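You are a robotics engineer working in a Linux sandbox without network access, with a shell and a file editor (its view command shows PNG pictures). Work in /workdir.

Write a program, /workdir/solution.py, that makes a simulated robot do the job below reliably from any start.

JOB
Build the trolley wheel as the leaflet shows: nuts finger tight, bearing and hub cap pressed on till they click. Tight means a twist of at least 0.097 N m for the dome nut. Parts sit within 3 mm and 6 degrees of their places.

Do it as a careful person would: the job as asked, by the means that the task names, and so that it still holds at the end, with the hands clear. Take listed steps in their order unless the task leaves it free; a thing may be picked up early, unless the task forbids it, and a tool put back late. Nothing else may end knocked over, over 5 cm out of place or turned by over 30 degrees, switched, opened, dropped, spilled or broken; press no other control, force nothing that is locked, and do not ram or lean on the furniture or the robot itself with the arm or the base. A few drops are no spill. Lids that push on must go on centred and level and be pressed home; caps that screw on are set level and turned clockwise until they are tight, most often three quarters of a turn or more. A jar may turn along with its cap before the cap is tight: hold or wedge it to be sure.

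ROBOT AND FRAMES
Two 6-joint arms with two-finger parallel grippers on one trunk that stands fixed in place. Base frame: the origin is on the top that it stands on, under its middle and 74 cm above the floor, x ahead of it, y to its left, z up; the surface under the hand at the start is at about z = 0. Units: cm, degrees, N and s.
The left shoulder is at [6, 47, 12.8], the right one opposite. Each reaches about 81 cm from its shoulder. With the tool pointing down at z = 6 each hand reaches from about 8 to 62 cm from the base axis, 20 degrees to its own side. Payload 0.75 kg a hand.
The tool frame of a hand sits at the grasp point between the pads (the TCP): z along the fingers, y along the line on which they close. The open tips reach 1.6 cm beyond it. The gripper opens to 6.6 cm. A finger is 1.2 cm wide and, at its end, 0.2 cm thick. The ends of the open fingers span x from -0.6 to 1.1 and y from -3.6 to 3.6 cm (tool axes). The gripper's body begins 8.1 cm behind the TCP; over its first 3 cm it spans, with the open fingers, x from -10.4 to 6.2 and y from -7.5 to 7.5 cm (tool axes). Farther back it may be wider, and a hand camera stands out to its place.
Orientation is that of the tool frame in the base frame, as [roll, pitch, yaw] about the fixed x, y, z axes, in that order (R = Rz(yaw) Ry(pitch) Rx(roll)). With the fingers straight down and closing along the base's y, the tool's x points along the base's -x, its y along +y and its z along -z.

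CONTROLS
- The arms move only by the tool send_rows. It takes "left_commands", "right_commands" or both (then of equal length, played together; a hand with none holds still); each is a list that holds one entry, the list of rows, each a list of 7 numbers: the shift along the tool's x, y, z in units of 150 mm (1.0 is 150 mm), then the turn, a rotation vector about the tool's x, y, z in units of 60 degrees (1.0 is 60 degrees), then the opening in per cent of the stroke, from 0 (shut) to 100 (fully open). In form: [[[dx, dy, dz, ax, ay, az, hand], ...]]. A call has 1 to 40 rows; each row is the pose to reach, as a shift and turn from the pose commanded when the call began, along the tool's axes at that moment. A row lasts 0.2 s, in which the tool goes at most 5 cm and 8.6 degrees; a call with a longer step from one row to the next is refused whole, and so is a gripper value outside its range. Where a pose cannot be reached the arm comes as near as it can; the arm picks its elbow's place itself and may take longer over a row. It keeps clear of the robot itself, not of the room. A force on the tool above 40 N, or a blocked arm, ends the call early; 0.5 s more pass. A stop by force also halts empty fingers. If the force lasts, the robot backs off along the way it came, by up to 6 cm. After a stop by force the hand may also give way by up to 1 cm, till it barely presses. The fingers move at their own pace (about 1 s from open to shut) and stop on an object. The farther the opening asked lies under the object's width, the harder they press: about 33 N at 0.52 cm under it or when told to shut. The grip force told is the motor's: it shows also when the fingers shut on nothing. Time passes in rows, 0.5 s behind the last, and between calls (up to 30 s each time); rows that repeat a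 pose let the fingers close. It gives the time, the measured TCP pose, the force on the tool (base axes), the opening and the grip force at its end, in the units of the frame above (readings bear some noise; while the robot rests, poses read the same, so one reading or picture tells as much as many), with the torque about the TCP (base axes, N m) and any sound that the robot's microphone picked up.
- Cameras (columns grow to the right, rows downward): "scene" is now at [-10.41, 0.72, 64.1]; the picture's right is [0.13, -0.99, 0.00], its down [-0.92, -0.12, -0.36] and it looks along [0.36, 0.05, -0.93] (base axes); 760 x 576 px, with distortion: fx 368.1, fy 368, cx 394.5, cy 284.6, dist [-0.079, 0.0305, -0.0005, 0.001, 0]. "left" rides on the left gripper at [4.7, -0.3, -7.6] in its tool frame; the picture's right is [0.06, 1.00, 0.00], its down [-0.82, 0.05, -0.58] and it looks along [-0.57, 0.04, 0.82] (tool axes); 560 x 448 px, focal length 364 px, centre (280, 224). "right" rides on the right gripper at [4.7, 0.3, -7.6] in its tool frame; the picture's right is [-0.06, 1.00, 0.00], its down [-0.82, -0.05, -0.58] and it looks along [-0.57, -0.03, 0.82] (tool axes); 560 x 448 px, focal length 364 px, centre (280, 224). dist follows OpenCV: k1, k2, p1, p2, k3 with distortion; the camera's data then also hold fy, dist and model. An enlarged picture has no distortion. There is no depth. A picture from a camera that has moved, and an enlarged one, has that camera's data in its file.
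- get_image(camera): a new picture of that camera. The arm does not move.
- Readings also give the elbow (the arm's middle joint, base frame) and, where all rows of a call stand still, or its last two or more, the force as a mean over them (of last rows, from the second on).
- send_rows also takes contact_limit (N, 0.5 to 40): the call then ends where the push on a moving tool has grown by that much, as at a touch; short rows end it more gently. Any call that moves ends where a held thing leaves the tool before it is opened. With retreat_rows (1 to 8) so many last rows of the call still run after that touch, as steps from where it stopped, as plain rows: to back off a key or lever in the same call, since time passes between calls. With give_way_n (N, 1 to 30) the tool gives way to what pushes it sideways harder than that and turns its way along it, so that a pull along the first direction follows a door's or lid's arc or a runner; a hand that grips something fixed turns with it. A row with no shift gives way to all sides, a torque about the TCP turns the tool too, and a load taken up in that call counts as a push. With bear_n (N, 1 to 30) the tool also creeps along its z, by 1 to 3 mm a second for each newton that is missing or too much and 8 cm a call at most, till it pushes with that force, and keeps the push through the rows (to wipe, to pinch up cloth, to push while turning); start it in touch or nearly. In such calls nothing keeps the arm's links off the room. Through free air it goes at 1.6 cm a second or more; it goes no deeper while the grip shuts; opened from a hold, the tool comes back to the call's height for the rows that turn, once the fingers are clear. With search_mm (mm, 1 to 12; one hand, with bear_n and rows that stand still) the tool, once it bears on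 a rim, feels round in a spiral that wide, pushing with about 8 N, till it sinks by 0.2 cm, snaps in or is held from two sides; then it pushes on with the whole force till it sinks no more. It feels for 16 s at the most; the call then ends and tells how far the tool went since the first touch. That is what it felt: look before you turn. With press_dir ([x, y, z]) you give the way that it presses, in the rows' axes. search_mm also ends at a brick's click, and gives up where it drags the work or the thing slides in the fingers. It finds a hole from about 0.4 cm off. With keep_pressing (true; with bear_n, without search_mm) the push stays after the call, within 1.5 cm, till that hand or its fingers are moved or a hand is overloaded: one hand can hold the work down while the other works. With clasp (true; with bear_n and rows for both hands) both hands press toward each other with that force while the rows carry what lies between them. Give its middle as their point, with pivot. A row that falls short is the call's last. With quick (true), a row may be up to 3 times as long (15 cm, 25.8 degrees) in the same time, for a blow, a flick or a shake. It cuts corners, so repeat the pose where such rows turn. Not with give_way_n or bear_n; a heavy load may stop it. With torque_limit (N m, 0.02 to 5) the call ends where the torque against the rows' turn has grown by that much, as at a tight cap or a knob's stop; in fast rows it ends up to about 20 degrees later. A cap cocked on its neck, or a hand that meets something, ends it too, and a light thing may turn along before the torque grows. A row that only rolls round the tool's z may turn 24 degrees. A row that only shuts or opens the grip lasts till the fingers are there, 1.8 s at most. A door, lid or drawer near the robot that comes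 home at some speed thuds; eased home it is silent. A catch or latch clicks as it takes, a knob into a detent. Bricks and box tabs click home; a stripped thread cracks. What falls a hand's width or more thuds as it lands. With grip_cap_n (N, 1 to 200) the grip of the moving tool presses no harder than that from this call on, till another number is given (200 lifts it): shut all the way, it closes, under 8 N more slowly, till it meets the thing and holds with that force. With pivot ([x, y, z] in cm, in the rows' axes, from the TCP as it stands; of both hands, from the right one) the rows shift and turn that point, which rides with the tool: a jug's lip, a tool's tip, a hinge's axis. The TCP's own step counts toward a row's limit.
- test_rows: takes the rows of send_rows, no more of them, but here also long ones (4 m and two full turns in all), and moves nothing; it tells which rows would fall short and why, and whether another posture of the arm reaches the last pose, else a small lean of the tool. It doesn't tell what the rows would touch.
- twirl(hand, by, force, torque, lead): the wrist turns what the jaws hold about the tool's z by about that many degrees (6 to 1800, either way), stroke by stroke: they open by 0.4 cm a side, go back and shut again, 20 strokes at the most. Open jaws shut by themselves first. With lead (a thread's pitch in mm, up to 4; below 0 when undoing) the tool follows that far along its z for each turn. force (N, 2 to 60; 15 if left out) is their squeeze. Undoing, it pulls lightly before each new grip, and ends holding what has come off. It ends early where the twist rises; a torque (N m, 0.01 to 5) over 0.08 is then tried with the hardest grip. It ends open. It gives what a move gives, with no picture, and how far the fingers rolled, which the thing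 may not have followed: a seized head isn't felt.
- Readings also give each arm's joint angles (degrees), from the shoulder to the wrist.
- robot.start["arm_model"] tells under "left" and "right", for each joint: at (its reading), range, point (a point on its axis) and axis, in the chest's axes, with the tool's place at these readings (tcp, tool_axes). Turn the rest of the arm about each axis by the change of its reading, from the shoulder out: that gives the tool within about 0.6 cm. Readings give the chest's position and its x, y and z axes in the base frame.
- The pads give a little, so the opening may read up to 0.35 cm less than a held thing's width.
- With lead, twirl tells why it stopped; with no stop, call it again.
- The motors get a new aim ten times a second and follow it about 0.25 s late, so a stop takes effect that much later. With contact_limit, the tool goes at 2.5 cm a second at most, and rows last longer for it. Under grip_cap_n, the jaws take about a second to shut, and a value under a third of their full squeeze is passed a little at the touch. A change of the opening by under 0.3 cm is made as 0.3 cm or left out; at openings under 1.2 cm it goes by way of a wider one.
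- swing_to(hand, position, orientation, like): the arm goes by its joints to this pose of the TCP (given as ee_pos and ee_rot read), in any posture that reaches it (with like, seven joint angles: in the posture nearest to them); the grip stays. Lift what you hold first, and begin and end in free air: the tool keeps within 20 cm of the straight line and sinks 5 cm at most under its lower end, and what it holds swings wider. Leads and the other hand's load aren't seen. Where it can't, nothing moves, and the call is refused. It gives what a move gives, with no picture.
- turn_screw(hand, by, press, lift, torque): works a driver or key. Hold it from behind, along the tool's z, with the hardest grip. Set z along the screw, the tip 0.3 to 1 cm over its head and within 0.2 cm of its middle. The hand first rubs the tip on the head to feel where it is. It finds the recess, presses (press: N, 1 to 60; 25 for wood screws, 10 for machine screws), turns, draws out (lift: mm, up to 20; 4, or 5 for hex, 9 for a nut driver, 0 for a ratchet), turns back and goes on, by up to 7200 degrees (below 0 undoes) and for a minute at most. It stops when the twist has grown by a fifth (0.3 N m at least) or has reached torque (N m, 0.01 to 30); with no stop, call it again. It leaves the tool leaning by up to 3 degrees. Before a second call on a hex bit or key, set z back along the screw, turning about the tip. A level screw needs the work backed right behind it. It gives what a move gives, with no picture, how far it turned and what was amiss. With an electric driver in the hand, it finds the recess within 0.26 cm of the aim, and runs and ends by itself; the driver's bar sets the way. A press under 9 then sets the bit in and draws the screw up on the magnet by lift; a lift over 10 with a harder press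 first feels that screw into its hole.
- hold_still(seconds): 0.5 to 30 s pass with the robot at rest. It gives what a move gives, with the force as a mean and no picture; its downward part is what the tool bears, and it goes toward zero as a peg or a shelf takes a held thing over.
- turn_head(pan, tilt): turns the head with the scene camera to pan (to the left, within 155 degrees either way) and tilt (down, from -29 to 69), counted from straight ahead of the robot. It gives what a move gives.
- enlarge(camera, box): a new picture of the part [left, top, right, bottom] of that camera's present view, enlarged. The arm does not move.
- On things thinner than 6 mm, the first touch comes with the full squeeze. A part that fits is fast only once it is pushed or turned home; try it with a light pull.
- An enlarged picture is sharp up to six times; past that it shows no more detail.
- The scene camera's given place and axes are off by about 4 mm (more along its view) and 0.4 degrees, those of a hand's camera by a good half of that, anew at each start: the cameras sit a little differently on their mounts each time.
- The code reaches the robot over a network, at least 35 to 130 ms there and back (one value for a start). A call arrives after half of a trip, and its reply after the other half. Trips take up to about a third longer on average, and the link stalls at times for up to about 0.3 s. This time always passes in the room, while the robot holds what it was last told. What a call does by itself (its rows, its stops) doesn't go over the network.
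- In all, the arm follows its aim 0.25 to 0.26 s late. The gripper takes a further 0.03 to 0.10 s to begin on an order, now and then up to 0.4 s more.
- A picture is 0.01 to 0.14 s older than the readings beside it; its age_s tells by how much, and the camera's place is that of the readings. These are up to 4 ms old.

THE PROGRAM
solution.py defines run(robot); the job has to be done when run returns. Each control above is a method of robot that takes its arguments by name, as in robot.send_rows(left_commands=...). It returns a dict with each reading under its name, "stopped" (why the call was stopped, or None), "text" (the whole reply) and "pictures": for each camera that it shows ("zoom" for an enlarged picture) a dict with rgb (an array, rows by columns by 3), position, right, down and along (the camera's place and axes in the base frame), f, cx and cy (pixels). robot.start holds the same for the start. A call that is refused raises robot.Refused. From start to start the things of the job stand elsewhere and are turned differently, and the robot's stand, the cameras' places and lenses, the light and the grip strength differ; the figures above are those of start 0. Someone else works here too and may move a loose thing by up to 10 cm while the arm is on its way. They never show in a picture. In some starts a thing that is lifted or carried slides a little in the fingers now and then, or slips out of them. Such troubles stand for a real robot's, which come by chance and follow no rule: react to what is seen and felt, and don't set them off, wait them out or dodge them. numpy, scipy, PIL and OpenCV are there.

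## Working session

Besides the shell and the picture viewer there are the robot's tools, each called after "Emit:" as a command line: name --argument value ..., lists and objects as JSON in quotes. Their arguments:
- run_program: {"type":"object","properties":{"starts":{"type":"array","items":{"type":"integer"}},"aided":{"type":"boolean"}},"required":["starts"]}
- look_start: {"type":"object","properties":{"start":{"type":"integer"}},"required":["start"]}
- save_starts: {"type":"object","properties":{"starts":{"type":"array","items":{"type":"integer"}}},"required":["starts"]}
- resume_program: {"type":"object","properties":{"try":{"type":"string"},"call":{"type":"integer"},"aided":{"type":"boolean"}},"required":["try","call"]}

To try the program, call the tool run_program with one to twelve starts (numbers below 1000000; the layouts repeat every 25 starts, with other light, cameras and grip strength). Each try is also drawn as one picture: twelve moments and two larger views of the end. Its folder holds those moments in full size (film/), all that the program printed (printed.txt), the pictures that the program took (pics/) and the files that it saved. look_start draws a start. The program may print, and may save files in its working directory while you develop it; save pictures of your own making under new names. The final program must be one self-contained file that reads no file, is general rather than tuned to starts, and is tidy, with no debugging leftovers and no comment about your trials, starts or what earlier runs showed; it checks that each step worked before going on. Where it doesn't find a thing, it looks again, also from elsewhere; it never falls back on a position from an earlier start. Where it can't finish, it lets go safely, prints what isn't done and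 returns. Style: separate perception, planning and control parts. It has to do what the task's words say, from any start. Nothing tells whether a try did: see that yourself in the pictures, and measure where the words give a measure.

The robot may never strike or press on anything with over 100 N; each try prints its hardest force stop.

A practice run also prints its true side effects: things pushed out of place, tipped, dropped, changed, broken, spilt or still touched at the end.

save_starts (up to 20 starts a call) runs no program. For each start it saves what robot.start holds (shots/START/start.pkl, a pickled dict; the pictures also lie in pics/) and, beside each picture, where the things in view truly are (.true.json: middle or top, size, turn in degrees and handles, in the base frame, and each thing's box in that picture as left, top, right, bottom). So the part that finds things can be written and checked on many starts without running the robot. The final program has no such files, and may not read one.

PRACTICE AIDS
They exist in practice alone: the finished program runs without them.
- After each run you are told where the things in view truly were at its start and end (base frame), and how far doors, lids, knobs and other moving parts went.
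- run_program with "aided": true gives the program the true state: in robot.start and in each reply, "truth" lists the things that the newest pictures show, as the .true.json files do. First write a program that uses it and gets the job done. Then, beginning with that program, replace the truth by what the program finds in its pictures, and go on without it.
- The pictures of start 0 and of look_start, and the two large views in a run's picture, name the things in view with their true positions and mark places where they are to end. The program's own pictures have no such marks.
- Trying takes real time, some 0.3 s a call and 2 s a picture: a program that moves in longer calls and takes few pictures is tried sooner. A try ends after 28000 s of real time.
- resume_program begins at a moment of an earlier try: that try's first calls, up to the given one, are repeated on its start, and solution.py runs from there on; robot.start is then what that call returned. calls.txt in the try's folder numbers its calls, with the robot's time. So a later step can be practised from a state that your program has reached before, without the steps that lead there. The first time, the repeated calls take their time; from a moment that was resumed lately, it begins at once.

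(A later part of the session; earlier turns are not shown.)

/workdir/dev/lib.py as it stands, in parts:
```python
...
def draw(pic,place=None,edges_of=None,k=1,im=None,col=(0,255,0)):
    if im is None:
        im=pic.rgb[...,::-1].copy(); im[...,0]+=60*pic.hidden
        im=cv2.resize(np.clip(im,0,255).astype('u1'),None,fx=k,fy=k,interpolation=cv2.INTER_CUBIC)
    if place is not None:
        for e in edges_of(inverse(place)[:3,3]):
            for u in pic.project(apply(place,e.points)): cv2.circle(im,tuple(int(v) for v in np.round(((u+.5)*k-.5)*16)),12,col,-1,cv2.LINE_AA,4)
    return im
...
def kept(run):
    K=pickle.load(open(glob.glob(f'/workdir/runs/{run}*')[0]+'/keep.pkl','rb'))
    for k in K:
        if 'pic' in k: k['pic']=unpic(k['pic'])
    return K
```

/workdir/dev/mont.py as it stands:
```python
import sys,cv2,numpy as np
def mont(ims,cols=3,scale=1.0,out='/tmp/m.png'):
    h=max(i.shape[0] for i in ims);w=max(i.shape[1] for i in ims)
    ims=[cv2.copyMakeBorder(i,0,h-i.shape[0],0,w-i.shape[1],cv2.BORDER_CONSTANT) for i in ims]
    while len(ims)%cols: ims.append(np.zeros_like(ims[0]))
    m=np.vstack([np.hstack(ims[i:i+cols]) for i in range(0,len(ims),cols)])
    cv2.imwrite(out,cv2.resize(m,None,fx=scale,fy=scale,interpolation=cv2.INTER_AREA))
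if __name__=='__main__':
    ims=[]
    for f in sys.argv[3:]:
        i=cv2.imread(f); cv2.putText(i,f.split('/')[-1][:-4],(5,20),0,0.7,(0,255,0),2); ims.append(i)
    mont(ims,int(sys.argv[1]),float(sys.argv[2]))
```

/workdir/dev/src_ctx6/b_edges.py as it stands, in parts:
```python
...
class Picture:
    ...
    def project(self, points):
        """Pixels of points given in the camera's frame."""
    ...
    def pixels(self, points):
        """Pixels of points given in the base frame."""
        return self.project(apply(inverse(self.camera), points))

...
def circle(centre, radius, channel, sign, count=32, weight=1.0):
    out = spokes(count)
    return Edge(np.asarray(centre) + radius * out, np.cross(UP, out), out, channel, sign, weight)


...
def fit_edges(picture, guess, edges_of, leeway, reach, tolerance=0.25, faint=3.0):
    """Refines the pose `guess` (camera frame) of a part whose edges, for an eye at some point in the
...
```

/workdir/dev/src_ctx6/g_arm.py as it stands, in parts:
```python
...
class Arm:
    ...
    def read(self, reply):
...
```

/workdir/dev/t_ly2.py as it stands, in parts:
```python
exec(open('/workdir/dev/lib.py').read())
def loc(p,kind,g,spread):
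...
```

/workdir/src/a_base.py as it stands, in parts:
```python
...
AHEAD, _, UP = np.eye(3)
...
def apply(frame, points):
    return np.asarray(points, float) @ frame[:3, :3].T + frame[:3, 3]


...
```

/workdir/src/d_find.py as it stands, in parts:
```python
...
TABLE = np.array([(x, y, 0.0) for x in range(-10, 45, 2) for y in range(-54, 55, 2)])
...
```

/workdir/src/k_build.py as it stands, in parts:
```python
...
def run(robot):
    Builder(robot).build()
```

Emit:
run_program --starts '[150,151,152,153,154,155,156,157,158,159,160,161]' --aided true

```text
start 150: the program ran to its end; ended at 1580 s after 1154 calls; force stops 0; side effects: none; picture: runs/033_start150/film.png
truly, at the start (base frame, cm): studded rim half middle [14.0, -4.4, 3.0], turned -72.0 degrees; trolley tyre middle [15.8, 26.0, 2.5], turned -75.0 degrees; outer rim half middle [26.3, -23.2, 2.0], turned -21.0 degrees; spacer tube middle [20.7, -36.3, 3.4], turned -108.0 degrees; peg block middle [20.7, -36.3, 1.2], turned -108.0 degrees; leaflet middle [49.1, 4.0, 13.3], turned -79.0 degrees
truly, at the end (base frame, cm): studded rim half middle [16.5, -6.1, 3.0], turned -73.0 degrees; trolley tyre middle [16.5, -6.2, 2.6], turned -53.0 degrees; outer rim half middle [16.5, -6.1, 4.6], turned 18.0 degrees; spacer tube middle [16.6, -6.1, 3.3], turned 6.0 degrees; dome nut middle [17.7, -9.9, 6.1], turned -59.0 degrees; dome nut middle [12.8, -7.3, 6.1], turned 125.0 degrees; dome nut middle [20.3, -5.0, 6.1], turned 19.0 degrees; dome nut middle [15.4, -2.4, 6.1], turned -131.0 degrees; wheel bearing middle [16.5, -6.1, 6.2], turned -119.0 degrees; hub cap middle [16.5, -6.1, 6.2], turned -124.0 degrees; peg block middle [21.2, -36.8, 1.2], turned -114.0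 degrees
The wheel is built.

start 151: the program ran to its end; ended at 1833 s after 1186 calls; force stops 2, the hardest at 40 N; side effects: none; picture: runs/033_start151/film.png
truly, at the start (base frame, cm): studded rim half middle [14.8, 3.1, 3.0], turned 141.0 degrees; trolley tyre middle [8.6, -23.6, 2.5], turned 92.0 degrees; outer rim half middle [3.9, 21.3, 2.0], turned 127.0 degrees; spacer tube middle [17.8, 37.0, 3.4], turned 102.0 degrees; dome nut middle [31.7, 24.9, 0.9], turned 113.0 degrees; wheel bearing middle [16.9, 14.7, 0.4], turned 89.0 degrees; hub cap middle [23.9, 29.2, 0.7], turned 86.0 degrees; peg block middle [17.8, 37.0, 1.2], turned 102.0 degrees
truly, at the end (base frame, cm): studded rim half middle [17.1, 3.6, 3.0], turned 140.0 degrees; trolley tyre middle [17.1, 3.6, 2.6], turned 120.0 degrees; outer rim half middle [17.2, 3.6, 4.6], turned -130.0 degrees; spacer tube middle [17.2, 3.6, 3.3], turned 170.0 degrees; dome nut middle [14.1, 6.1, 6.1], turned 142.0 degrees; dome nut middle [19.6, 6.6, 6.1], turned -88.0 degrees; dome nut middle [20.1, 1.1, 6.1], turned -24.0 degrees; dome nut middle [14.6, 0.7, 6.1], turned -10.0 degrees; wheel bearing middle [17.2, 3.6, 6.2], turned 96.0 degrees; hub cap middle [17.2, 3.6, 6.2], turned 44.0 degrees; peg block middle [17.8, 37.0, 1.2], turned 102.0 degrees
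The wheel is built.

start 152: the program ran to its end; ended at 1514 s after 1092 calls; force stops 1, the hardest at 40 N; side effects: none; picture: runs/033_start152/film.png
truly, at the start (base frame, cm): studded rim half middle [19.0, -0.1, 3.0], turned -24.0 degrees; trolley tyre middle [22.9, 27.3, 2.5], turned -119.0 degrees; outer rim half middle [25.8, -22.7, 2.0], turned -44.0 degrees; spacer tube middle [34.9, -36.5, 3.4], turned -58.0 degrees; dome nut middle [6.6, -20.7, 0.9], turned -61.0 degrees; dome nut middle [0.1, -19.3, 0.9], turned -58.0 degrees; dome nut middle [7.4, -15.0, 0.9], turned -110.0 degrees; dome nut middle [2.5, -32.2, 0.9], turned -90.0 degrees; wheel bearing middle [2.4, -9.7, 0.4], turned -87.0 degrees; hub cap middle [13.1, -28.6, 0.7], turned -87.0 degrees; peg block middle [34.9, -36.5, 1.2], turned -58.0 degrees; leaflet middle [51.9, 7.3, 13.3], turned -87.0 degrees
truly, at the end (base frame, cm): trolley tyre middle [19.7, 0.0, 2.6], turned 171.0 degrees; outer rim half middle [19.7, -0.1, 4.6], turned -33.0 degrees; spacer tube middle [27.6, -30.8, 0.7], turned -66.0 degrees; dome nut middle [17.6, -3.4, 6.1], turned -1.0 degrees; dome nut middle [23.0, -2.2, 6.1], turned -75.0 degrees; dome nut middle [16.4, 2.0, 6.1], turned 105.0 degrees; dome nut middle [21.8, 3.2, 6.1], turned 14.0 degrees; wheel bearing middle [2.4, -9.7, 0.4], turned -87.0 degrees; leaflet middle [53.9, 7.3, 13.3], turned -90.0 degrees; peg block middle [34.9, -36.5, 1.2], turned -58.0 degrees
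Stopped: a pose is out of the left arm's reach. Not done: the spacer tube, the bearing, the hub cap.
The hands could not be parked: a pose is out of the left arm's reach.

start 153: the program ran to its end; ended at 1557 s after 1125 calls; force stops 0; side effects: none; picture: runs/033_start153/film.png
truly, at the start (base frame, cm): studded rim half middle [22.0, -2.0, 3.0], turned -26.0 degrees; trolley tyre middle [23.3, 24.4, 2.5], turned -89.0 degrees; outer rim half middle [24.9, -20.1, 2.0], turned -52.0 degrees; spacer tube middle [26.5, -37.5, 3.4], turned -84.0 degrees; dome nut middle [4.2, -8.8, 0.9], turned -51.0 degrees; dome nut middle [5.3, -16.0, 0.9], turned -96.0 degrees; dome nut middle [7.1, -25.9, 0.9], turned -90.0 degrees; dome nut middle [11.8, -35.3, 0.9], turned -53.0 degrees; wheel bearing middle [9.4, -8.7, 0.4], turned -58.0 degrees; hub cap middle [12.8, -26.5, 0.7], turned -106.0 degrees; leaflet middle [49.7, 10.4, 13.3], turned -97.0 degrees; peg block middle [26.5, -37.5, 1.2], turned -84.0 degrees
truly, at the end (base frame, cm): studded rim half middle [21.7, -2.5, 3.0], turned -19.0 degrees; trolley tyre middle [21.8, -2.4, 2.6], turned -162.0 degrees; outer rim half middle [21.7, -2.4, 4.6], turned -18.0 degrees; spacer tube middle [21.7, -2.5, 3.3], turned 19.0 degrees; dome nut middle [23.0, 1.2, 6.1], turned 82.0 degrees; dome nut middle [18.0, -1.2, 6.1], turned 106.0 degrees; dome nut middle [25.4, -3.7, 6.1], turned -63.0 degrees; dome nut middle [20.5, -6.2, 6.1], turned 178.0 degrees; wheel bearing middle [21.7, -2.4, 6.2], turned 10.0 degrees; hub cap middle [21.7, -2.4, 6.2], turned -68.0 degrees; peg block middle [26.9, -37.6, 1.2], turned -86.0 degrees; leaflet middle [49.7, 10.4, 13.3], turned -97.0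 degrees
The wheel is built.

start 154: the program ran to its end; ended at 1413 s after 962 calls; force stops 0; side effects: none; picture: runs/033_start154/film.png
truly, at the start (base frame, cm): studded rim half middle [18.1, 5.9, 3.0], turned 162.0 degrees; trolley tyre middle [21.6, -22.6, 2.5], turned 126.0 degrees; outer rim half middle [7.2, 25.2, 2.0], turned 169.0 degrees; spacer tube middle [19.7, 42.3, 3.4], turned 109.0 degrees; dome nut middle [34.2, 18.9, 0.9], turned 113.0 degrees; dome nut middle [28.6, 30.8, 0.9], turned 91.0 degrees; dome nut middle [30.2, 19.1, 0.9], turned 103.0 degrees; dome nut middle [34.7, 25.4, 0.9], turned 109.0 degrees; wheel bearing middle [17.5, 27.1, 0.4], turned 81.0 degrees; hub cap middle [29.3, 36.5, 0.7], turned 95.0 degrees; peg block middle [19.7, 42.3, 1.2], turned 109.0 degrees
truly, at the end (base frame, cm): studded rim half middle [17.9, 6.8, 3.0], turned 159.0 degrees; trolley tyre middle [17.9, 6.8, 2.6], turned 108.0 degrees; outer rim half middle [18.0, 6.8, 4.6], turned 159.0 degrees; spacer tube middle [18.0, 6.8, 3.3], turned -86.0 degrees; dome nut middle [19.4, 10.4, 6.1], turned 55.0 degrees; dome nut middle [21.6, 5.4, 6.1], turned -107.0 degrees; dome nut middle [14.3, 8.2, 6.1], turned -132.0 degrees; dome nut middle [16.5, 3.2, 6.1], turned 56.0 degrees; wheel bearing middle [18.0, 6.8, 6.2], turned 76.0 degrees; hub cap middle [18.0, 6.8, 6.2], turned -6.0 degrees; peg block middle [19.7, 42.3, 1.2], turned 109.0 degrees
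The wheel is built.

start 155: the program ran to its end; ended at 1412 s after 1012 calls; force stops 0; side effects: none; picture: runs/033_start155/film.png
truly, at the start (base frame, cm): studded rim half middle [13.8, -10.4, 3.0], turned -37.0 degrees; trolley tyre middle [22.4, 18.7, 2.5], turned -68.0 degrees; outer rim half middle [25.3, -32.3, 2.0], turned -64.0 degrees; spacer tube middle [28.2, -45.2, 3.4], turned -105.0 degrees; dome nut middle [1.8, -14.5, 0.9], turned -84.0 degrees; dome nut middle [12.1, -31.3, 0.9], turned -108.0 degrees; dome nut middle [9.1, -22.7, 0.9], turned -100.0 degrees; dome nut middle [8.2, -28.1, 0.9], turned -74.0 degrees; wheel bearing middle [13.2, -26.5, 0.4], turned -108.0 degrees; hub cap middle [2.3, -25.6, 0.7], turned -96.0 degrees; peg block middle [28.2, -45.2, 1.2], turned -105.0 degrees; leaflet middle [50.5, -12.4, 13.3], turned -86.0 degrees
truly, at the end (base frame, cm): studded rim half middle [15.2, -11.7, 3.0], turned -37.0 degrees; trolley tyre middle [15.2, -11.7, 2.6], turned -37.0 degrees; outer rim half middle [15.2, -11.7, 4.6], turned -37.0 degrees; spacer tube middle [15.2, -11.7, 3.3], turned -1.0 degrees; dome nut middle [17.5, -8.6, 6.1], turned -38.0 degrees; dome nut middle [12.9, -14.8, 6.1], turned 67.0 degrees; dome nut middle [12.1, -9.4, 6.1], turned 105.0 degrees; dome nut middle [18.3, -14.0, 6.1], turned -68.0 degrees; wheel bearing middle [15.2, -11.7, 6.2], turned -82.0 degrees; hub cap middle [15.2, -11.7, 6.2], turned -99.0 degrees; peg block middle [28.1, -45.4, 1.2], turned -105.0 degrees; leaflet middle [50.5, -12.4, 13.3], turned -86.0 degrees
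The wheel is built.

start 156: the program ran to its end; ended at 1037 s after 818 calls; force stops 1, the hardest at 43 N; side effects: none; picture: runs/033_start156/film.png
truly, at the start (base frame, cm): studded rim half middle [14.9, 1.1, 3.0], turned -30.0 degrees; trolley tyre middle [12.1, 26.6, 2.5], turned -112.0 degrees; outer rim half middle [22.8, -22.8, 2.0], turned -70.0 degrees; spacer tube middle [29.7, -35.7, 3.4], turned -68.0 degrees; dome nut middle [2.2, -11.9, 0.9], turned -110.0 degrees; dome nut middle [-0.2, -8.6, 0.9], turned -106.0 degrees; dome nut middle [1.8, -20.5, 0.9], turned -69.0 degrees; dome nut middle [11.3, -22.1, 0.9], turned -105.0 degrees; wheel bearing middle [10.8, -13.2, 0.4], turned -60.0 degrees; hub cap middle [2.9, -26.1, 0.7], turned -85.0 degrees; peg block middle [29.7, -35.7, 1.2], turned -68.0 degrees; leaflet middle [44.9, 10.9, 13.3], turned -84.0 degrees
truly, at the end (base frame, cm): studded rim half middle [15.8, 0.9, 3.0], turned -32.0 degrees; trolley tyre middle [15.9, 0.9, 2.6], turned -134.0 degrees; outer rim half middle [15.8, 0.9, 4.6], turned -32.0 degrees; spacer tube middle [30.2, -35.1, 3.4], turned -76.0 degrees; dome nut middle [12.5, 2.9, 6.1], turned 47.0 degrees; dome nut middle [17.9, 4.1, 6.1], turned -151.0 degrees; dome nut middle [19.1, -1.2, 6.1], turned 14.0 degrees; dome nut middle [10.9, -15.3, 0.8], turned 115.0 degrees; wheel bearing middle [10.7, -13.1, 0.4], turned -61.0 degrees; hub cap middle [2.9, -26.1, 0.7], turned -85.0 degrees; peg block middle [30.3, -35.1, 1.2], turned -68.0 degrees; leaflet middle [44.9, 10.9, 13.3], turned -84.0 degrees
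Stopped: the dome nut is no longer where it was. Not done: the dome nuts, the spacer tube, the bearing, the hub cap.

start 157: the program ran to its end; ended at 1297 s after 929 calls; force stops 0; side effects: none; picture: runs/033_start157/film.png
truly, at the start (base frame, cm): studded rim half middle [18.9, 0.5, 3.0], turned -46.0 degrees; trolley tyre middle [17.3, 24.8, 2.5], turned -79.0 degrees; outer rim half middle [25.4, -20.1, 2.0], turned -40.0 degrees; spacer tube middle [28.2, -35.0, 3.4], turned -98.0 degrees; dome nut middle [7.5, -22.0, 0.9], turned -66.0 degrees; dome nut middle [10.8, -11.7, 0.9], turned -82.0 degrees; dome nut middle [14.4, -24.3, 0.9], turned -90.0 degrees; dome nut middle [0.0, -23.6, 0.9], turned -66.0 degrees; wheel bearing middle [12.1, -17.1, 0.4], turned -72.0 degrees; hub cap middle [4.6, -28.7, 0.7], turned -104.0 degrees; peg block middle [28.2, -35.0, 1.2], turned -98.0 degrees; leaflet middle [43.5, 11.7, 13.3], turned -82.0 degrees
truly, at the end (base frame, cm): studded rim half middle [18.6, 0.3, 3.0], turned -48.0 degrees; trolley tyre middle [18.6, 0.3, 2.6], turned -126.0 degrees; outer rim half middle [18.6, 0.3, 4.6], turned -48.0 degrees; spacer tube middle [18.6, 0.3, 3.3], turned 121.0 degrees; dome nut middle [16.0, 3.2, 6.1], turned 46.0 degrees; dome nut middle [21.5, 2.9, 6.1], turned 10.0 degrees; dome nut middle [15.8, -2.3, 6.1], turned 105.0 degrees; dome nut middle [21.3, -2.6, 6.1], turned 15.0 degrees; wheel bearing middle [18.6, 0.3, 6.2], turned -49.0 degrees; hub cap middle [18.6, 0.3, 6.2], turned -110.0 degrees; peg block middle [28.1, -35.1, 1.2], turned -98.0 degrees; leaflet middle [43.5, 11.7, 13.3], turned -82.0 degrees
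The wheel is built.

start 158: the program ran to its end; ended at 599 s after 452 calls; force stops 0; side effects: none; picture: runs/033_start158/film.png
truly, at the start (base frame, cm): studded rim half middle [15.4, -2.2, 3.0], turned -34.0 degrees; trolley tyre middle [19.4, 21.8, 2.5], turned -91.0 degrees; outer rim half middle [23.6, -20.8, 2.0], turned -75.0 degrees; spacer tube middle [20.5, -35.7, 3.4], turned -103.0 degrees; dome nut middle [7.0, -18.8, 0.9], turned -106.0 degrees; dome nut middle [2.1, -13.6, 0.9], turned -115.0 degrees; dome nut middle [11.1, -20.4, 0.9], turned -81.0 degrees; dome nut middle [2.5, -30.6, 0.9], turned -128.0 degrees; wheel bearing middle [0.9, -9.4, 0.4], turned -80.0 degrees; hub cap middle [7.7, -32.4, 0.7], turned -74.0 degrees; peg block middle [20.5, -35.7, 1.2], turned -103.0 degrees; leaflet middle [47.3, -8.1, 13.3], turned -76.0 degrees
truly, at the end (base frame, cm): studded rim half middle [14.8, -2.5, 3.0], turned -34.0 degrees; trolley tyre middle [14.8, -2.6, 2.6], turned -131.0 degrees; outer rim half middle [14.8, -2.5, 4.6], turned -35.0 degrees; spacer tube middle [20.5, -35.7, 3.4], turned -103.0 degrees; dome nut middle [5.0, -10.0, 0.9], turned -107.0 degrees; dome nut middle [18.1, -4.7, 6.1], turned -60.0 degrees; dome nut middle [11.1, -20.4, 0.9], turned -81.0 degrees; dome nut middle [1.2, -31.5, 0.7], turned 92.0 degrees; wheel bearing middle [0.9, -9.4, 0.4], turned -80.0 degrees; hub cap middle [7.7, -32.4, 0.7], turned -74.0 degrees; peg block middle [20.5, -35.7, 1.2], turned -103.0 degrees; leaflet middle [47.3, -8.1, 13.3], turned -76.0 degrees
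Stopped: the right hand has no room there. Not done: the dome nuts, the spacer tube, the bearing, the hub cap.

start 159: the program ran to its end; ended at 1297 s after 813 calls; force stops 1, the hardest at 40 N; side effects: none; picture: runs/033_start159/film.png
truly, at the start (base frame, cm): studded rim half middle [18.7, -4.0, 3.0], turned -30.0 degrees; trolley tyre middle [15.0, 26.6, 2.5], turned -64.0 degrees; outer rim half middle [28.3, -22.3, 2.0], turned -32.0 degrees; spacer tube middle [30.5, -34.7, 3.4], turned -90.0 degrees; dome nut middle [9.9, -22.5, 0.9], turned -93.0 degrees; dome nut middle [7.0, -25.7, 0.9], turned -90.0 degrees; dome nut middle [2.2, -26.8, 0.9], turned -70.0 degrees; dome nut middle [3.3, -16.8, 0.9], turned -57.0 degrees; wheel bearing middle [7.9, -15.5, 0.4], turned -75.0 degrees; hub cap middle [12.0, -30.9, 0.7], turned -108.0 degrees; peg block middle [30.5, -34.7, 1.2], turned -90.0 degrees; leaflet middle [47.8, 13.9, 13.3], turned -94.0 degrees
truly, at the end (base frame, cm): studded rim half middle [18.5, -4.1, 3.0], turned -32.0 degrees; trolley tyre middle [18.5, -4.0, 2.6], turned -89.0 degrees; outer rim half middle [18.6, -4.1, 4.6], turned -32.0 degrees; spacer tube middle [24.0, -29.7, 0.7], turned -71.0 degrees; dome nut middle [15.2, -2.0, 6.1], turned 44.0 degrees; dome nut middle [21.8, -6.1, 6.1], turned 12.0 degrees; dome nut middle [20.6, -0.8, 6.1], turned 131.0 degrees; dome nut middle [16.5, -7.4, 6.1], turned 39.0 degrees; wheel bearing middle [8.0, -15.4, 0.4], turned -76.0 degrees; hub cap middle [12.0, -30.9, 0.7], turned -108.0 degrees; peg block middle [31.6, -34.2, 1.2], turned -90.0 degrees; leaflet middle [47.8, 13.9, 13.3], turned -94.0 degrees
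Stopped: the lying spacer tube is no longer where it was. Not done: the spacer tube, the bearing, the hub cap.

start 160: the program ran to its end; ended at 1582 s after 1087 calls; force stops 0; side effects: none; picture: runs/033_start160/film.png
truly, at the start (base frame, cm): studded rim half middle [17.5, -3.8, 3.0], turned -35.0 degrees; trolley tyre middle [13.3, 22.3, 2.5], turned -73.0 degrees; outer rim half middle [23.1, -22.6, 2.0], turned -33.0 degrees; spacer tube middle [31.3, -36.8, 3.4], turned -96.0 degrees; dome nut middle [10.8, -18.3, 0.9], turned -106.0 degrees; dome nut middle [0.7, -15.2, 0.9], turned -94.0 degrees; dome nut middle [2.5, -19.2, 0.9], turned -100.0 degrees; dome nut middle [7.4, -25.2, 0.9], turned -106.0 degrees; wheel bearing middle [3.4, -7.3, 0.4], turned -106.0 degrees; hub cap middle [10.8, -32.6, 0.7], turned -84.0 degrees; peg block middle [31.3, -36.8, 1.2], turned -96.0 degrees; leaflet middle [44.6, 10.8, 13.3], turned -72.0 degrees
truly, at the end (base frame, cm): studded rim half middle [17.0, -4.3, 3.0], turned -35.0 degrees; trolley tyre middle [17.0, -4.3, 2.6], turned -95.0 degrees; outer rim half middle [17.0, -4.3, 4.6], turned -35.0 degrees; spacer tube middle [17.0, -4.3, 3.3], turned 23.0 degrees; dome nut middle [20.2, -6.6, 6.1], turned -66.0 degrees; dome nut middle [19.2, -1.2, 6.1], turned 6.0 degrees; dome nut middle [13.8, -2.1, 6.1], turned 45.0 degrees; dome nut middle [14.7, -7.5, 6.1], turned 116.0 degrees; wheel bearing middle [17.0, -4.3, 6.2], turned -82.0 degrees; hub cap middle [17.0, -4.3, 6.2], turned -56.0 degrees; peg block middle [31.3, -36.8, 1.2], turned -96.0 degrees; leaflet middle [44.6, 10.8, 13.3], turned -72.0 degrees
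The wheel is built.

start 161: the program ran to its end; ended at 1325 s after 941 calls; force stops 0; side effects: none; picture: runs/033_start161/film.png
truly, at the start (base frame, cm): studded rim half middle [15.5, 1.5, 3.0], turned 117.0 degrees; trolley tyre middle [5.0, -22.8, 2.5], turned 74.0 degrees; outer rim half middle [5.4, 21.5, 2.0], turned 130.0 degrees; spacer tube middle [-5.0, 34.6, 3.4], turned 89.0 degrees; dome nut middle [23.9, 16.3, 0.9], turned 96.0 degrees; dome nut middle [27.1, 21.1, 0.9], turned 86.0 degrees; dome nut middle [32.4, 26.2, 0.9], turned 85.0 degrees; dome nut middle [28.4, 30.7, 0.9], turned 92.0 degrees; wheel bearing middle [19.0, 18.4, 0.4], turned 81.0 degrees; hub cap middle [20.2, 30.1, 0.7], turned 73.0 degrees
truly, at the end (base frame, cm): studded rim half middle [16.6, 2.2, 3.0], turned 115.0 degrees; trolley tyre middle [16.7, 2.1, 2.6], turned 70.0 degrees; outer rim half middle [16.7, 2.1, 4.6], turned 115.0 degrees; spacer tube middle [16.7, 2.2, 3.3], turned -147.0 degrees; dome nut middle [14.9, 5.7, 6.1], turned 147.0 degrees; dome nut middle [13.1, 0.5, 6.1], turned -136.0 degrees; dome nut middle [20.1, 3.9, 6.1], turned -30.0 degrees; dome nut middle [18.3, -1.3, 6.1], turned -107.0 degrees; wheel bearing middle [16.7, 2.1, 6.2], turned 38.0 degrees; hub cap middle [16.7, 2.1, 6.2], turned 15.0 degrees; peg block middle [-5.1, 34.6, 1.2], turned 89.0 degrees
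The wheel is built.
```

```bash
cd /workdir; for s in 151 152 156; do echo "== $s"; grep -E "FAILURE|DROP|GRAB (ly|dome|spa)|SETDOWN" runs/033_start$s/notes.txt | cut -c1-150; done
```

```text
== 151
[114] SETDOWN studded half [17.23  2.47  0.01] -39 0
[185] FAILURE the outer half does not go down over the studs
[192] SETDOWN outer half [ 6. 20.  0.] 41 0
[251] GRAB dome nut [31.81 24.67  0.  ] 54 [([31.7, 24.9, 0.9], 0, 113.0)]
[265] DROP dome nut [27.77 19.27 11.74]
[265] FAILURE dropped on purpose
[280] GRAB dome nut [24.83 20.32  0.  ] 6 [([24.8, 20.5, 0.9], 0, 67.0)]
[307] FAILURE the dome nut has slid in the fingers
[312] SETDOWN dome nut [22. 18.  0.] -61 0
[326] GRAB dome nut [21.07 24.33  0.  ] 23 [([20.8, 24.5, 0.9], 0, 123.0)]
[420] GRAB dome nut [27.46 13.97  0.  ] 6 [([27.5, 14.3, 0.9], 0, 126.0)]
[528] GRAB dome nut [22.01 17.7  -0.  ] 54 [([22.1, 18.0, 0.9], 0, 59.0)]
[646] GRAB lying dome nut [26.69 24.71  0.  ] -124 [([26.7, 25.0, 0.7], 90, -31.0)]
[649] FAILURE the lying dome nut is no longer where it was
[659] GRAB lying dome nut [26.65 24.73  0.  ] -124 [([26.7, 25.0, 0.7], 90, -31.0)]
[675] SETDOWN lying dome nut [24. 24.  0.] -172 0
[683] GRAB lying dome nut [23.95 24.   -0.  ] -169 [([24.0, 24.3, 0.7], 90, -82.0)]
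[705] SETDOWN dome nut [24. 24.  0.] 8 52
[717] GRAB dome nut [24.06 23.85  0.  ] 37 [([23.8, 24.3, 0.9], 0, 158.0)]
[729] DROP dome nut [22.   18.66 11.76]
[729] FAILURE dropped on purpose
[765] GRAB lying dome nut [27.4  16.53  0.  ] 148 [([27.3, 16.9, 0.7], 90, -120.0)]
[771] FAILURE the lying dome nut is no longer where it was
[782] GRAB lying dome nut [27.36 16.57  0.  ] 146 [([27.3, 16.9, 0.7], 90, -120.0)]
[788] FAILURE the lying dome nut is no longer where it was
[800] GRAB lying dome nut [27.37 16.6   0.  ] 150 [([27.3, 16.9, 0.7], 90, -120.0)]
[825] SETDOWN dome nut [22. 22.  0.] -117 52
[836] GRAB dome nut [21.86 21.88  0.  ] 32 [([21.7, 22.3, 0.9], 0, -87.0)]
[923] GRAB spacer tube [18.13 36.54  1.  ] 0 [([17.8, 37.0, 3.4], 0, 102.0)]
[935] DROP spacer tube [21.15 33.96 13.18]
[935] FAILURE dropped on purpose
[949] GRAB lying spacer tube [20.97 30.47 -0.  ] 98 [([20.7, 30.9, 0.7], 90, -173.0)]
[959] FAILURE the left arm was stopped: stopped in row 5 (left hand): the force on the tool passed its limit at 40 N (the readings are from after the 
[970] GRAB lying spacer tube [20.86 30.55 -0.  ] 98 [([20.7, 30.9, 0.7], 90, -173.0)]
[984] FAILURE the left arm was stopped: stopped in row 6 (left hand): the force on the tool passed its limit at 40 N (the readings are from after the 
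[995] GRAB lying spacer tube [20.82 30.55 -0.  ] 98 [([20.7, 30.9, 0.7], 90, -173.0)]
[1015] SETDOWN spacer tube [28. 32.  0.] 26 52
[1025] GRAB spacer tube [27.98 31.75  0.  ] 0 [([27.8, 32.1, 2.4], 0, -159.0)]
[1063] SETDOWN bearing [16. 20.  0.] -70 30
== 152
[228] GRAB dome nut [  7.53 -20.97   0.  ] -2 [([6.6, -20.7, 0.9], 0, -61.0)]
[246] DROP dome nut [ 11.23 -15.19  11.91]
[246] FAILURE dropped on purpose
[264] GRAB dome nut [  0.95 -19.43   0.  ] 2 [([0.1, -19.3, 0.9], 0, -58.0)]
[381] GRAB dome nut [  8.37 -15.22   0.  ] 9 [([7.4, -15.0, 0.9], 0, -110.0)]
[507] GRAB dome nut [  3.35 -32.31   0.  ] 27 [([2.5, -32.2, 0.9], 0, -90.0)]
[525] SETDOWN dome nut [  6. -22.   0.] 90 15
[533] GRAB dome nut [  6.01 -21.95   0.  ] 30 [([5.1, -21.9, 0.9], 0, -89.0)]
[662] GRAB dome nut [13.   -9.22  0.  ] 38 [([12.1, -9.0, 0.7], 90, 4.0)]
[665] FAILURE the dome nut is no longer where it was
[676] GRAB lying dome nut [13.09 -9.15  0.  ] -87 [([12.1, -9.0, 0.7], 90, 4.0)]
[685] SETDOWN lying dome nut [ 12. -14.   0.] -161 30
[694] GRAB lying dome nut [ 11.96 -14.01   0.  ] -161 [([11.1, -13.9, 0.7], 90, -70.0)]
[705] SETDOWN dome nut [ 12. -14.   0.] 140 52
[715] GRAB dome nut [ 11.9  -14.02   0.  ] 48 [([11.0, -13.9, 0.9], 0, 170.0)]
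[727] DROP dome nut [ 11.97 -13.96   9.85]
[727] FAILURE dropped on purpose
[754] GRAB lying dome nut [ 13.77 -19.46   0.  ] 108 [([12.9, -19.4, 0.7], 90, -161.0)]
[769] SETDOWN lying dome nut [ 14. -20.   0.] 133 0
[777] GRAB dome nut [ 14.07 -20.41   0.  ] 16 [([13.1, -19.9, 0.7], 90, -136.0)]
[780] FAILURE the dome nut is no longer where it was
[792] GRAB dome nut [ 13.91 -20.25   0.  ] 52 [([13.1, -19.9, 0.7], 90, -136.0)]
[805] FAILURE the fingers missed the dome nut
[817] GRAB dome nut [ 14.09 -20.42   0.  ] 51 [([13.2, -20.1, 0.7], 90, -137.0)]
[828] FAILURE the dome nut has slid in the fingers
[831] SETDOWN dome nut [ 20. -16.   0.] 65 0
[841] GRAB lying dome nut [ 20.19 -15.91   0.  ] 63 [([19.2, -15.8, 0.7], 90, 155.0)]
[860] SETDOWN lying dome nut [ 18. -16.   0.] 9 0
[867] GRAB lying dome nut [ 18.04 -16.01   0.  ] 10 [([17.1, -15.9, 0.7], 90, 100.0)]
[883] SETDOWN dome nut [ 18. -16.   0.] 129 52
[894] GRAB dome nut [ 17.81 -15.87   0.  ] 6 [([16.8, -15.7, 0.9], 0, 127.0)]
[1007] GRAB spacer tube [ 36.52 -36.57   0.  ] 0 [([34.9, -36.5, 3.4], 0, -58.0)]
[1025] DROP spacer tube [ 32.56 -29.26  13.94]
[1025] FAILURE dropped on purpose
[1049] GRAB lying spacer tube [46.39 20.03  0.  ] 73 []
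[1056] FAILURE the left arm was stopped: stopped in row 5 (left hand): the force on the tool passed its limit at 40 N (the readings are from after the
[1061] FAILURE a pose is out of the left arm's reach
[1066] FAILURE a pose is out of the left arm's reach
[1069] FAILURE a pose is out of the left arm's reach
[1074] FAILURE a pose is out of the left arm's reach
[1077] FAILURE a pose is out of the left arm's reach
[1080] FAILURE a pose is out of the left arm's reach
[1083] FAILURE a pose is out of the left arm's reach
[1086] FAILURE a pose is out of the left arm's reach
[1089] FAILURE a pose is out of the left arm's reach
[1092] FAILURE a pose is out of the left arm's reach
== 156
[60] SETDOWN studded half [15.62  1.07  0.05] -31 0
[142] GRAB dome nut [ 11.7 -22.1   0. ] 15 [([11.3, -22.1, 0.9], 0, -105.0)]
[156] DROP dome nut [ 12.24 -19.92  10.53]
[156] FAILURE dropped on purpose
[171] GRAB dome nut [  2.1  -20.44   0.  ] -8 [([1.8, -20.5, 0.9], 0, -69.0)]
[264] GRAB dome nut [  2.58 -11.85   0.  ] 9 [([2.2, -11.9, 0.9], 0, -110.0)]
[361] GRAB dome nut [ 0.25 -8.47  0.  ] 14 [([-0.2, -8.6, 0.9], 0, -106.0)]
[372] SETDOWN dome nut [  6. -20.   0.] 90 15
[383] GRAB dome nut [  5.87 -19.95   0.  ] 28 [([5.6, -20.1, 0.9], 0, 90.0)]
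[540] GRAB dome nut [ 27.81 -34.51  -0.  ] 23 []
[543] FAILURE the right arm was stopped: stopped in row 5 (right hand): the force on the tool passed its limit at 43 N (the readings are from after th
[701] FAILURE no dome nut was found
[766] GRAB dome nut [ 28.06 -34.44   0.  ] 48 []
[769] FAILURE the dome nut is no longer where it was
[779] GRAB dome nut [ 28.04 -34.17   0.  ] 52 []
[783] FAILURE the dome nut is no longer where it was
[794] GRAB dome nut [ 28.36 -34.23  -0.  ] 49 []
[798] FAILURE the dome nut is no longer where it was
[809] GRAB dome nut [ 28.31 -34.16   0.  ] 51 []
[812] FAILURE the dome nut is no longer where it was
```

```bash
cd /workdir; for s in 158 159; do echo "== $s"; grep -E "FAILURE|DROP|GRAB (ly|dome|spa)|SETDOWN" runs/033_start$s/notes.txt | cut -c1-150; done; for s in 150 153 154 155 157 160 161; do echo "== $s"; grep -E "FAILURE" runs/033_start$s/notes.txt | grep -v purpose | cut -c1-150;  grep -c "GRAB ly" runs/033_start$s/notes.txt; done
```

```text
== 158
[123] GRAB dome nut [  2.41 -30.35   0.  ] 51 [([2.5, -30.6, 0.9], 0, -128.0)]
[141] DROP dome nut [  1.66 -27.48   9.85]
[141] FAILURE dropped on purpose
[156] GRAB dome nut [  7.04 -18.97   0.  ] 14 [([7.0, -18.8, 0.9], 0, -106.0)]
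[159] FAILURE the dome nut is no longer where it was
[182] GRAB dome nut [  2.23 -13.47   0.  ] 5 [([2.1, -13.6, 0.9], 0, -115.0)]
[318] GRAB lying dome nut [  1.03 -31.21   0.  ] -177 [([1.2, -31.5, 0.7], 90, 92.0)]
[329] FAILURE the right hand has no room there
[341] GRAB lying dome nut [  1.1  -31.21   0.  ] -178 [([1.2, -31.5, 0.7], 90, 92.0)]
[352] FAILURE the right hand has no room there
[363] GRAB lying dome nut [  1.02 -31.22  -0.  ] -178 [([1.2, -31.5, 0.7], 90, 92.0)]
[374] FAILURE the right hand has no room there
[386] GRAB lying dome nut [  1.03 -31.23   0.  ] -178 [([1.2, -31.5, 0.7], 90, 92.0)]
[397] FAILURE the right hand has no room there
[410] GRAB lying dome nut [  1.07 -31.23   0.  ] -177 [([1.2, -31.5, 0.7], 90, 92.0)]
[421] FAILURE the right hand has no room there
[433] GRAB lying dome nut [  1.07 -31.3    0.  ] -176 [([1.2, -31.5, 0.7], 90, 92.0)]
[444] FAILURE the right hand has no room there
== 159
[138] GRAB dome nut [  2.13 -26.93   0.  ] 49 [([2.2, -26.8, 0.9], 0, -70.0)]
[160] DROP dome nut [  7.57 -19.85  12.13]
[160] FAILURE dropped on purpose
[175] GRAB dome nut [  6.92 -25.79   0.  ] 29 [([7.0, -25.7, 0.9], 0, -90.0)]
[270] GRAB dome nut [  9.81 -22.68   0.  ] 27 [([9.9, -22.5, 0.9], 0, -93.0)]
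[350] GRAB lying dome nut [  2.21 -19.     0.  ] 101 [([2.3, -19.0, 0.7], 90, 10.0), ([3.3, -16.8, 0.9], 0, -57.0)]
[363] SETDOWN lying dome nut [ 10. -22.   0.] 21 0
[371] GRAB lying dome nut [ 10.09 -21.85   0.  ] 20 [([10.2, -21.8, 0.7], 90, -70.0)]
[387] SETDOWN dome nut [ 10. -22.   0.] 141 52
[398] GRAB dome nut [  9.87 -21.83  -0.  ] 53 [([10.0, -21.7, 0.9], 0, -9.0)]
[518] GRAB dome nut [  3.25 -16.9    0.  ] 3 [([3.3, -16.8, 0.9], 0, -57.0)]
[530] DROP dome nut [  6.14 -14.77  11.12]
[530] FAILURE dropped on purpose
[557] GRAB lying dome nut [  6.11 -11.74   0.  ] 127 [([6.1, -11.7, 0.7], 90, 38.0)]
[568] SETDOWN lying dome nut [ 10. -22.   0.] -159 0
[576] GRAB lying dome nut [ 10.07 -21.96   0.  ] -160 [([10.2, -21.8, 0.7], 90, 111.0)]
[591] SETDOWN dome nut [ 10. -22.   0.] 21 52
[603] GRAB dome nut [  9.8  -22.03   0.  ] -1 [([10.0, -21.7, 0.9], 0, -129.0)]
[688] GRAB spacer tube [ 30.28 -35.15   1.  ] 0 [([30.5, -34.7, 3.4], 0, -90.0)]
[710] DROP spacer tube [ 27.82 -28.47  13.97]
[710] FAILURE dropped on purpose
[734] GRAB lying spacer tube [ 28.51 -35.18  -0.  ] 90 []
[739] FAILURE the lying spacer tube is no longer where it was
[750] GRAB lying spacer tube [ 28.52 -35.19  -0.  ] 90 []
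[754] FAILURE the lying spacer tube is no longer where it was
[765] GRAB lying spacer tube [ 28.53 -35.17  -0.  ] 90 []
[775] FAILURE the right arm was stopped: stopped in row 6 (right hand): the force on the tool passed its limit at 40 N (the readings are from after th
[786] GRAB lying spacer tube [ 29.59 -34.56  -0.  ] 90 []
[790] FAILURE the lying spacer tube is no longer where it was
[801] GRAB lying spacer tube [ 29.59 -34.57   0.  ] 90 []
[806] FAILURE the lying spacer tube is no longer where it was
== 150
[550] FAILURE the dome nut has slid in the fingers
3
== 153
[59] FAILURE the left arm was stopped: stopped in row 8 (left hand): the held thing left the tool; the commanded pose is now the measured one
[381] FAILURE the dome nut has slid in the fingers
[653] FAILURE the dome nut is no longer where it was
4
== 154
[90] FAILURE the outer half is no longer where it was
[311] FAILURE the dome nut has slid in the fingers
3
== 155
[83] FAILURE the left arm was stopped: stopped in row 6 (left hand): the held thing left the tool; the commanded pose is now the measured one
[549] FAILURE the fingers missed the dome nut
[563] FAILURE the lying dome nut is no longer where it was
[580] FAILURE the dome nut is no longer where it was
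4
== 157
[791] FAILURE the bearing lay cocked on the hub
3
== 160
[662] FAILURE the dome nut has slid in the fingers
5
== 161
3
```

```bash
cd /workdir; cat > dev/t_show.py <<'E'
exec(open('/workdir/dev/lib.py').read())
# args: run:call[:tag-substring] ...
ims=[]; cache={}
for a in sys.argv[1:]:
    run,call,*tag=a.split(':'); K=cache.setdefault(run,None) or kept(run); cache[run]=K
    for k in K:
        if k['call']==int(call) and 'place' in k and (not tag or k['tag'].startswith(tag[0])):
            p=k['pic']; ed=globals()[k['kind']]; f=fit_edges(p,k['place'],ed,(.001,)*6,.01)
            c=k['place'][:3,3]; R=4 if 'tube' in k['tag'] else 2.2
            u=p.project(apply(k['place'],.7*UP)); im=draw(p,k['place'],ed,k=2); r=int(2*R*p.focal[0]/np.linalg.norm(c))
            im=cv2.resize(cv2.getRectSubPix(im,(2*r,2*r),tuple(float(np.clip(2*v,0,m-1)) for v,m in zip(u,im.shape[1::-1]))),(260,260),interpolation=cv2.INTER_AREA)
            cv2.putText(im,f"{run[-3:]}:{call} {k['tag'][:9]} {f.share:.2f}",(3,14),0,.45,(0,255,255),1); ims.append(im)
mont(ims,6)
E
R=033_start; python3 dev/t_show.py ${R}151:649 ${R}151:771 ${R}151:788 ${R}152:662 ${R}152:777 ${R}152:792 ${R}152:817 ${R}152:1049 ${R}156:540:dome ${R}156:766:dome ${R}159:734:ly ${R}159:739 ${R}155:563 ${R}155:580 ${R}153:653 ${R}158:159; grep -E "^\[(64[6-9]|77[0-1]|788)\] (locate|chose)" runs/033_start151/notes.txt | cut -c1-120;  grep -E "^\[(662|777|792|817|1049|105[0-9]|106[01])\] " runs/033_start152/notes.txt | cut -c1-170
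```

```text
[646] locate lying dome nut 0.61 40 [26.66 24.74  0.08] -124.3 0.01
[646] locate dome nut 0.39 32 [26.53 24.84 -0.  ] -105.61 0.01
[647] chose 0.85 [26.52 24.46  1.78] -76.59 0.0
[649] locate lying dome nut 0.29 19 [26.74 24.73 -0.26] -122.91 0.04
[771] locate lying dome nut 0.5 33 [27.5  16.57  0.22] 150.06 0.02
[788] locate lying dome nut 0.5 33 [27.49 16.55  0.24] 150.0 0.03
[662] locate dome nut 0.26 24 [12.97 -9.3   0.21] 37.52 0.01
[662] learn [0.   0.   0.21] [-0.01  0.    0.  ] 0.2
[662] GRAB dome nut [13.   -9.22  0.  ] 38 [([12.1, -9.0, 0.7], 90, 4.0)]
[777] locate dome nut 0.37 31 [ 14.08 -20.37  -0.13] 15.95 0.01
[777] learn [ 0.    0.   -0.13] [ 0. -0.  0.] 0.1
[777] GRAB dome nut [ 14.07 -20.41   0.  ] 16 [([13.1, -19.9, 0.7], 90, -136.0)]
[792] locate dome nut 0.38 35 [ 13.92 -20.21  -0.11] 51.81 0.03
[792] learn [ 0.    0.   -0.11] [ 0.02 -0.01 -0.  ] 0.0
[792] GRAB dome nut [ 13.91 -20.25   0.  ] 52 [([13.1, -19.9, 0.7], 90, -136.0)]
[817] locate dome nut 0.43 40 [ 14.09 -20.4   -0.06] 51.18 0.04
[817] learn [ 0.    0.   -0.06] [ 0.03 -0.02  0.  ] 0.0
[817] GRAB dome nut [ 14.09 -20.42   0.  ] 51 [([13.2, -20.1, 0.7], 90, -137.0)]
[1049] locate lying spacer tube 0.52 29 [46.4  20.03 -0.01] 72.66 0.0
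[1049] learn [ 0.    0.   -0.01] [-0. -0. -0.] 0.0
[1049] GRAB lying spacer tube [46.39 20.03  0.  ] 73 []
[1050] chose 6.2 [46.11 19.14  1.48] -72.58 38.0
[1053] moved left [45.71 18.64  5.94] [-0.4  -0.51  0.97] [-0.61  0.91 -0.04  0.01 -0.68 -0.08] [10.6  42.57  7.27  0.54 -9.77  4.8 ]
[1054] locate lying spacer tube 0.54 30 [46.19 20.08 -0.22] 91.42 0.0
[1054] learn [-0.19  0.05 -0.22] [ 0.   -0.   18.76] 2.2
[1056] TEXT send_rows {} ['stopped in row 5 (left hand): the force on the tool passed its limit at 40 N (the readings are from after the stop); the commanded pose is now 
[1056] force [5.9, -11.5, 3.9] [[-0.63 -4.3   7.08 -3.73 -7.05 -9.41]
[1056] FAILURE the left arm was stopped: stopped in row 5 (left hand): the force on the tool passed its limit at 40 N (the readings are from after the stop); the commande
[1061] FAILURE a pose is out of the left arm's reach
```

View /tmp/m.png

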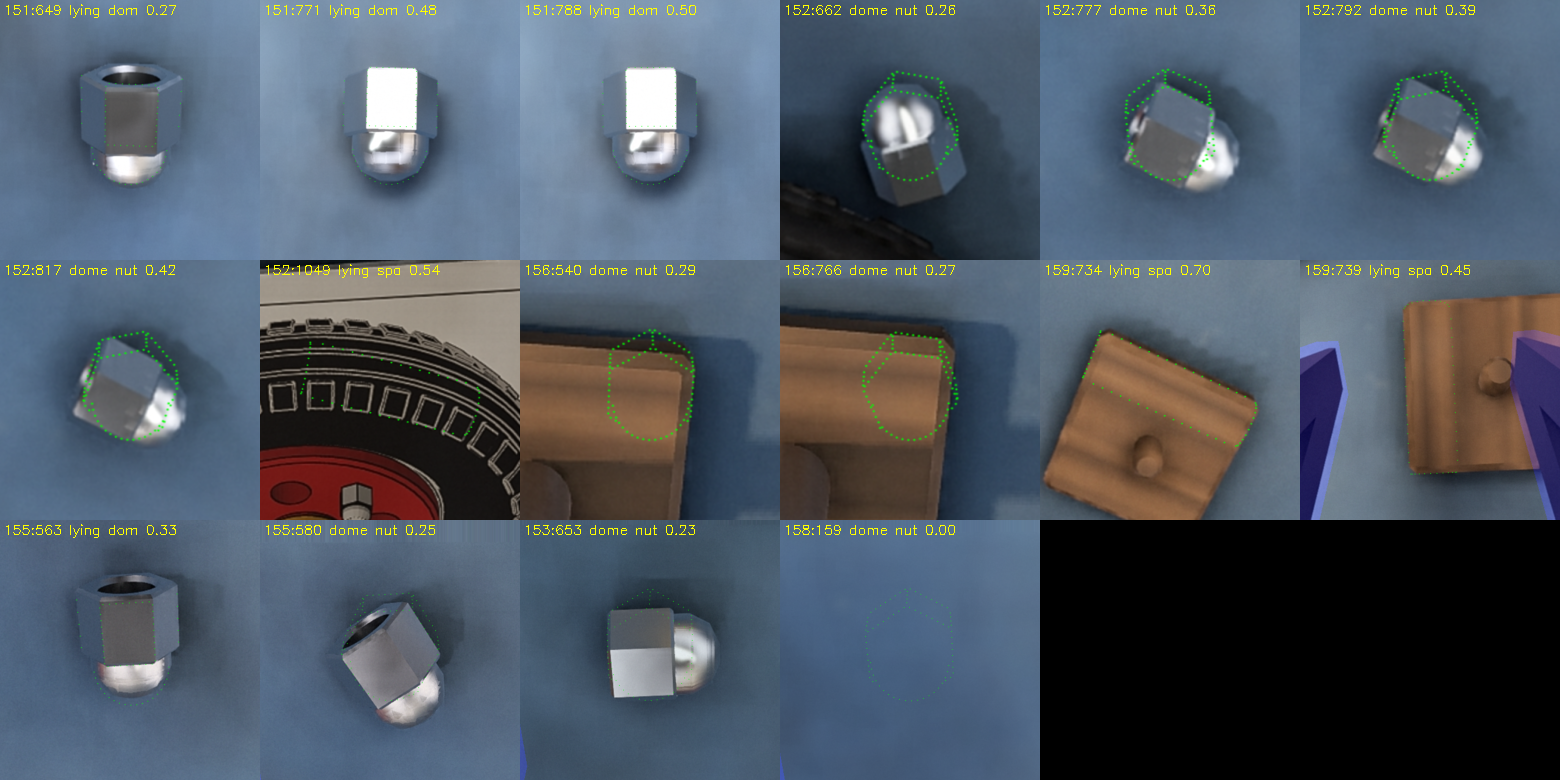

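```bash
cd /workdir; grep -h "locate spacer tube" runs/03[13]_*/notes.txt | awk '$5>0.5' | sed 's/[][]/ /g' | awk '{printf "%s/%s ", $5,$9} END {print ""}'; cat > /tmp/t.py <<'E'
exec(open('/workdir/dev/lib.py').read())
ims=[]
for s in (152,151,161,159):
    K=kept(f'033_start{s}'); p=[k for k in K if k.get('tag')=='survey'][1]['pic']; im=draw(p)
    for q in TABLE:
        if q[0] in (-10,34,40,44) or abs(q[1])==54: cv2.circle(im,tuple(int(v) for v in p.pixels(q)),1,(0,255,0),-1)
    ims.append(im)
mont(ims,2)
E
python3 /tmp/t.py
```

```text
0.85/0.87 0.7/0.84 0.97/0.79 0.92/0.98 0.78/1. 0.74/1.07 0.68/0.52 0.82/1.02 0.91/0.74 0.95/0.96 0.8/0.88 0.87/1.15 0.57/0.86 0.61/0.94 0.73/1.07 0.64/0.77 0.63/1.01 0.57/0.58 0.68/0.96 0.75/0.72 0.88/1.02 0.78/1.14 0.86/0.87 0.67/0.81 0.91/0.91 0.81/1.09 0.84/-0.03 0.77/0.08 0.72/0.69 0.89/0.91 0.77/-0.35 0.89/-0.1 0.73/0.28 0.75/0.95 0.65/0.52 0.86/1.02 0.85/0.02 0.75/0. 0.94/0.82 0.9/1.12 0.93/-0.14 0.91/0.16 0.85/0.79 0.88/1.18 0.86/1.15 0.9/1.15 0.79/0.77 0.84/0.88 0.77/0.04 0.75/-0.05 0.74/0.53 0.73/0.8 0.65/0.64 0.78/1.1 0.7/-0.53 0.74/0.04 0.84/0.94 0.83/1.12 0.77/-0.06 0.65/0.1 
```

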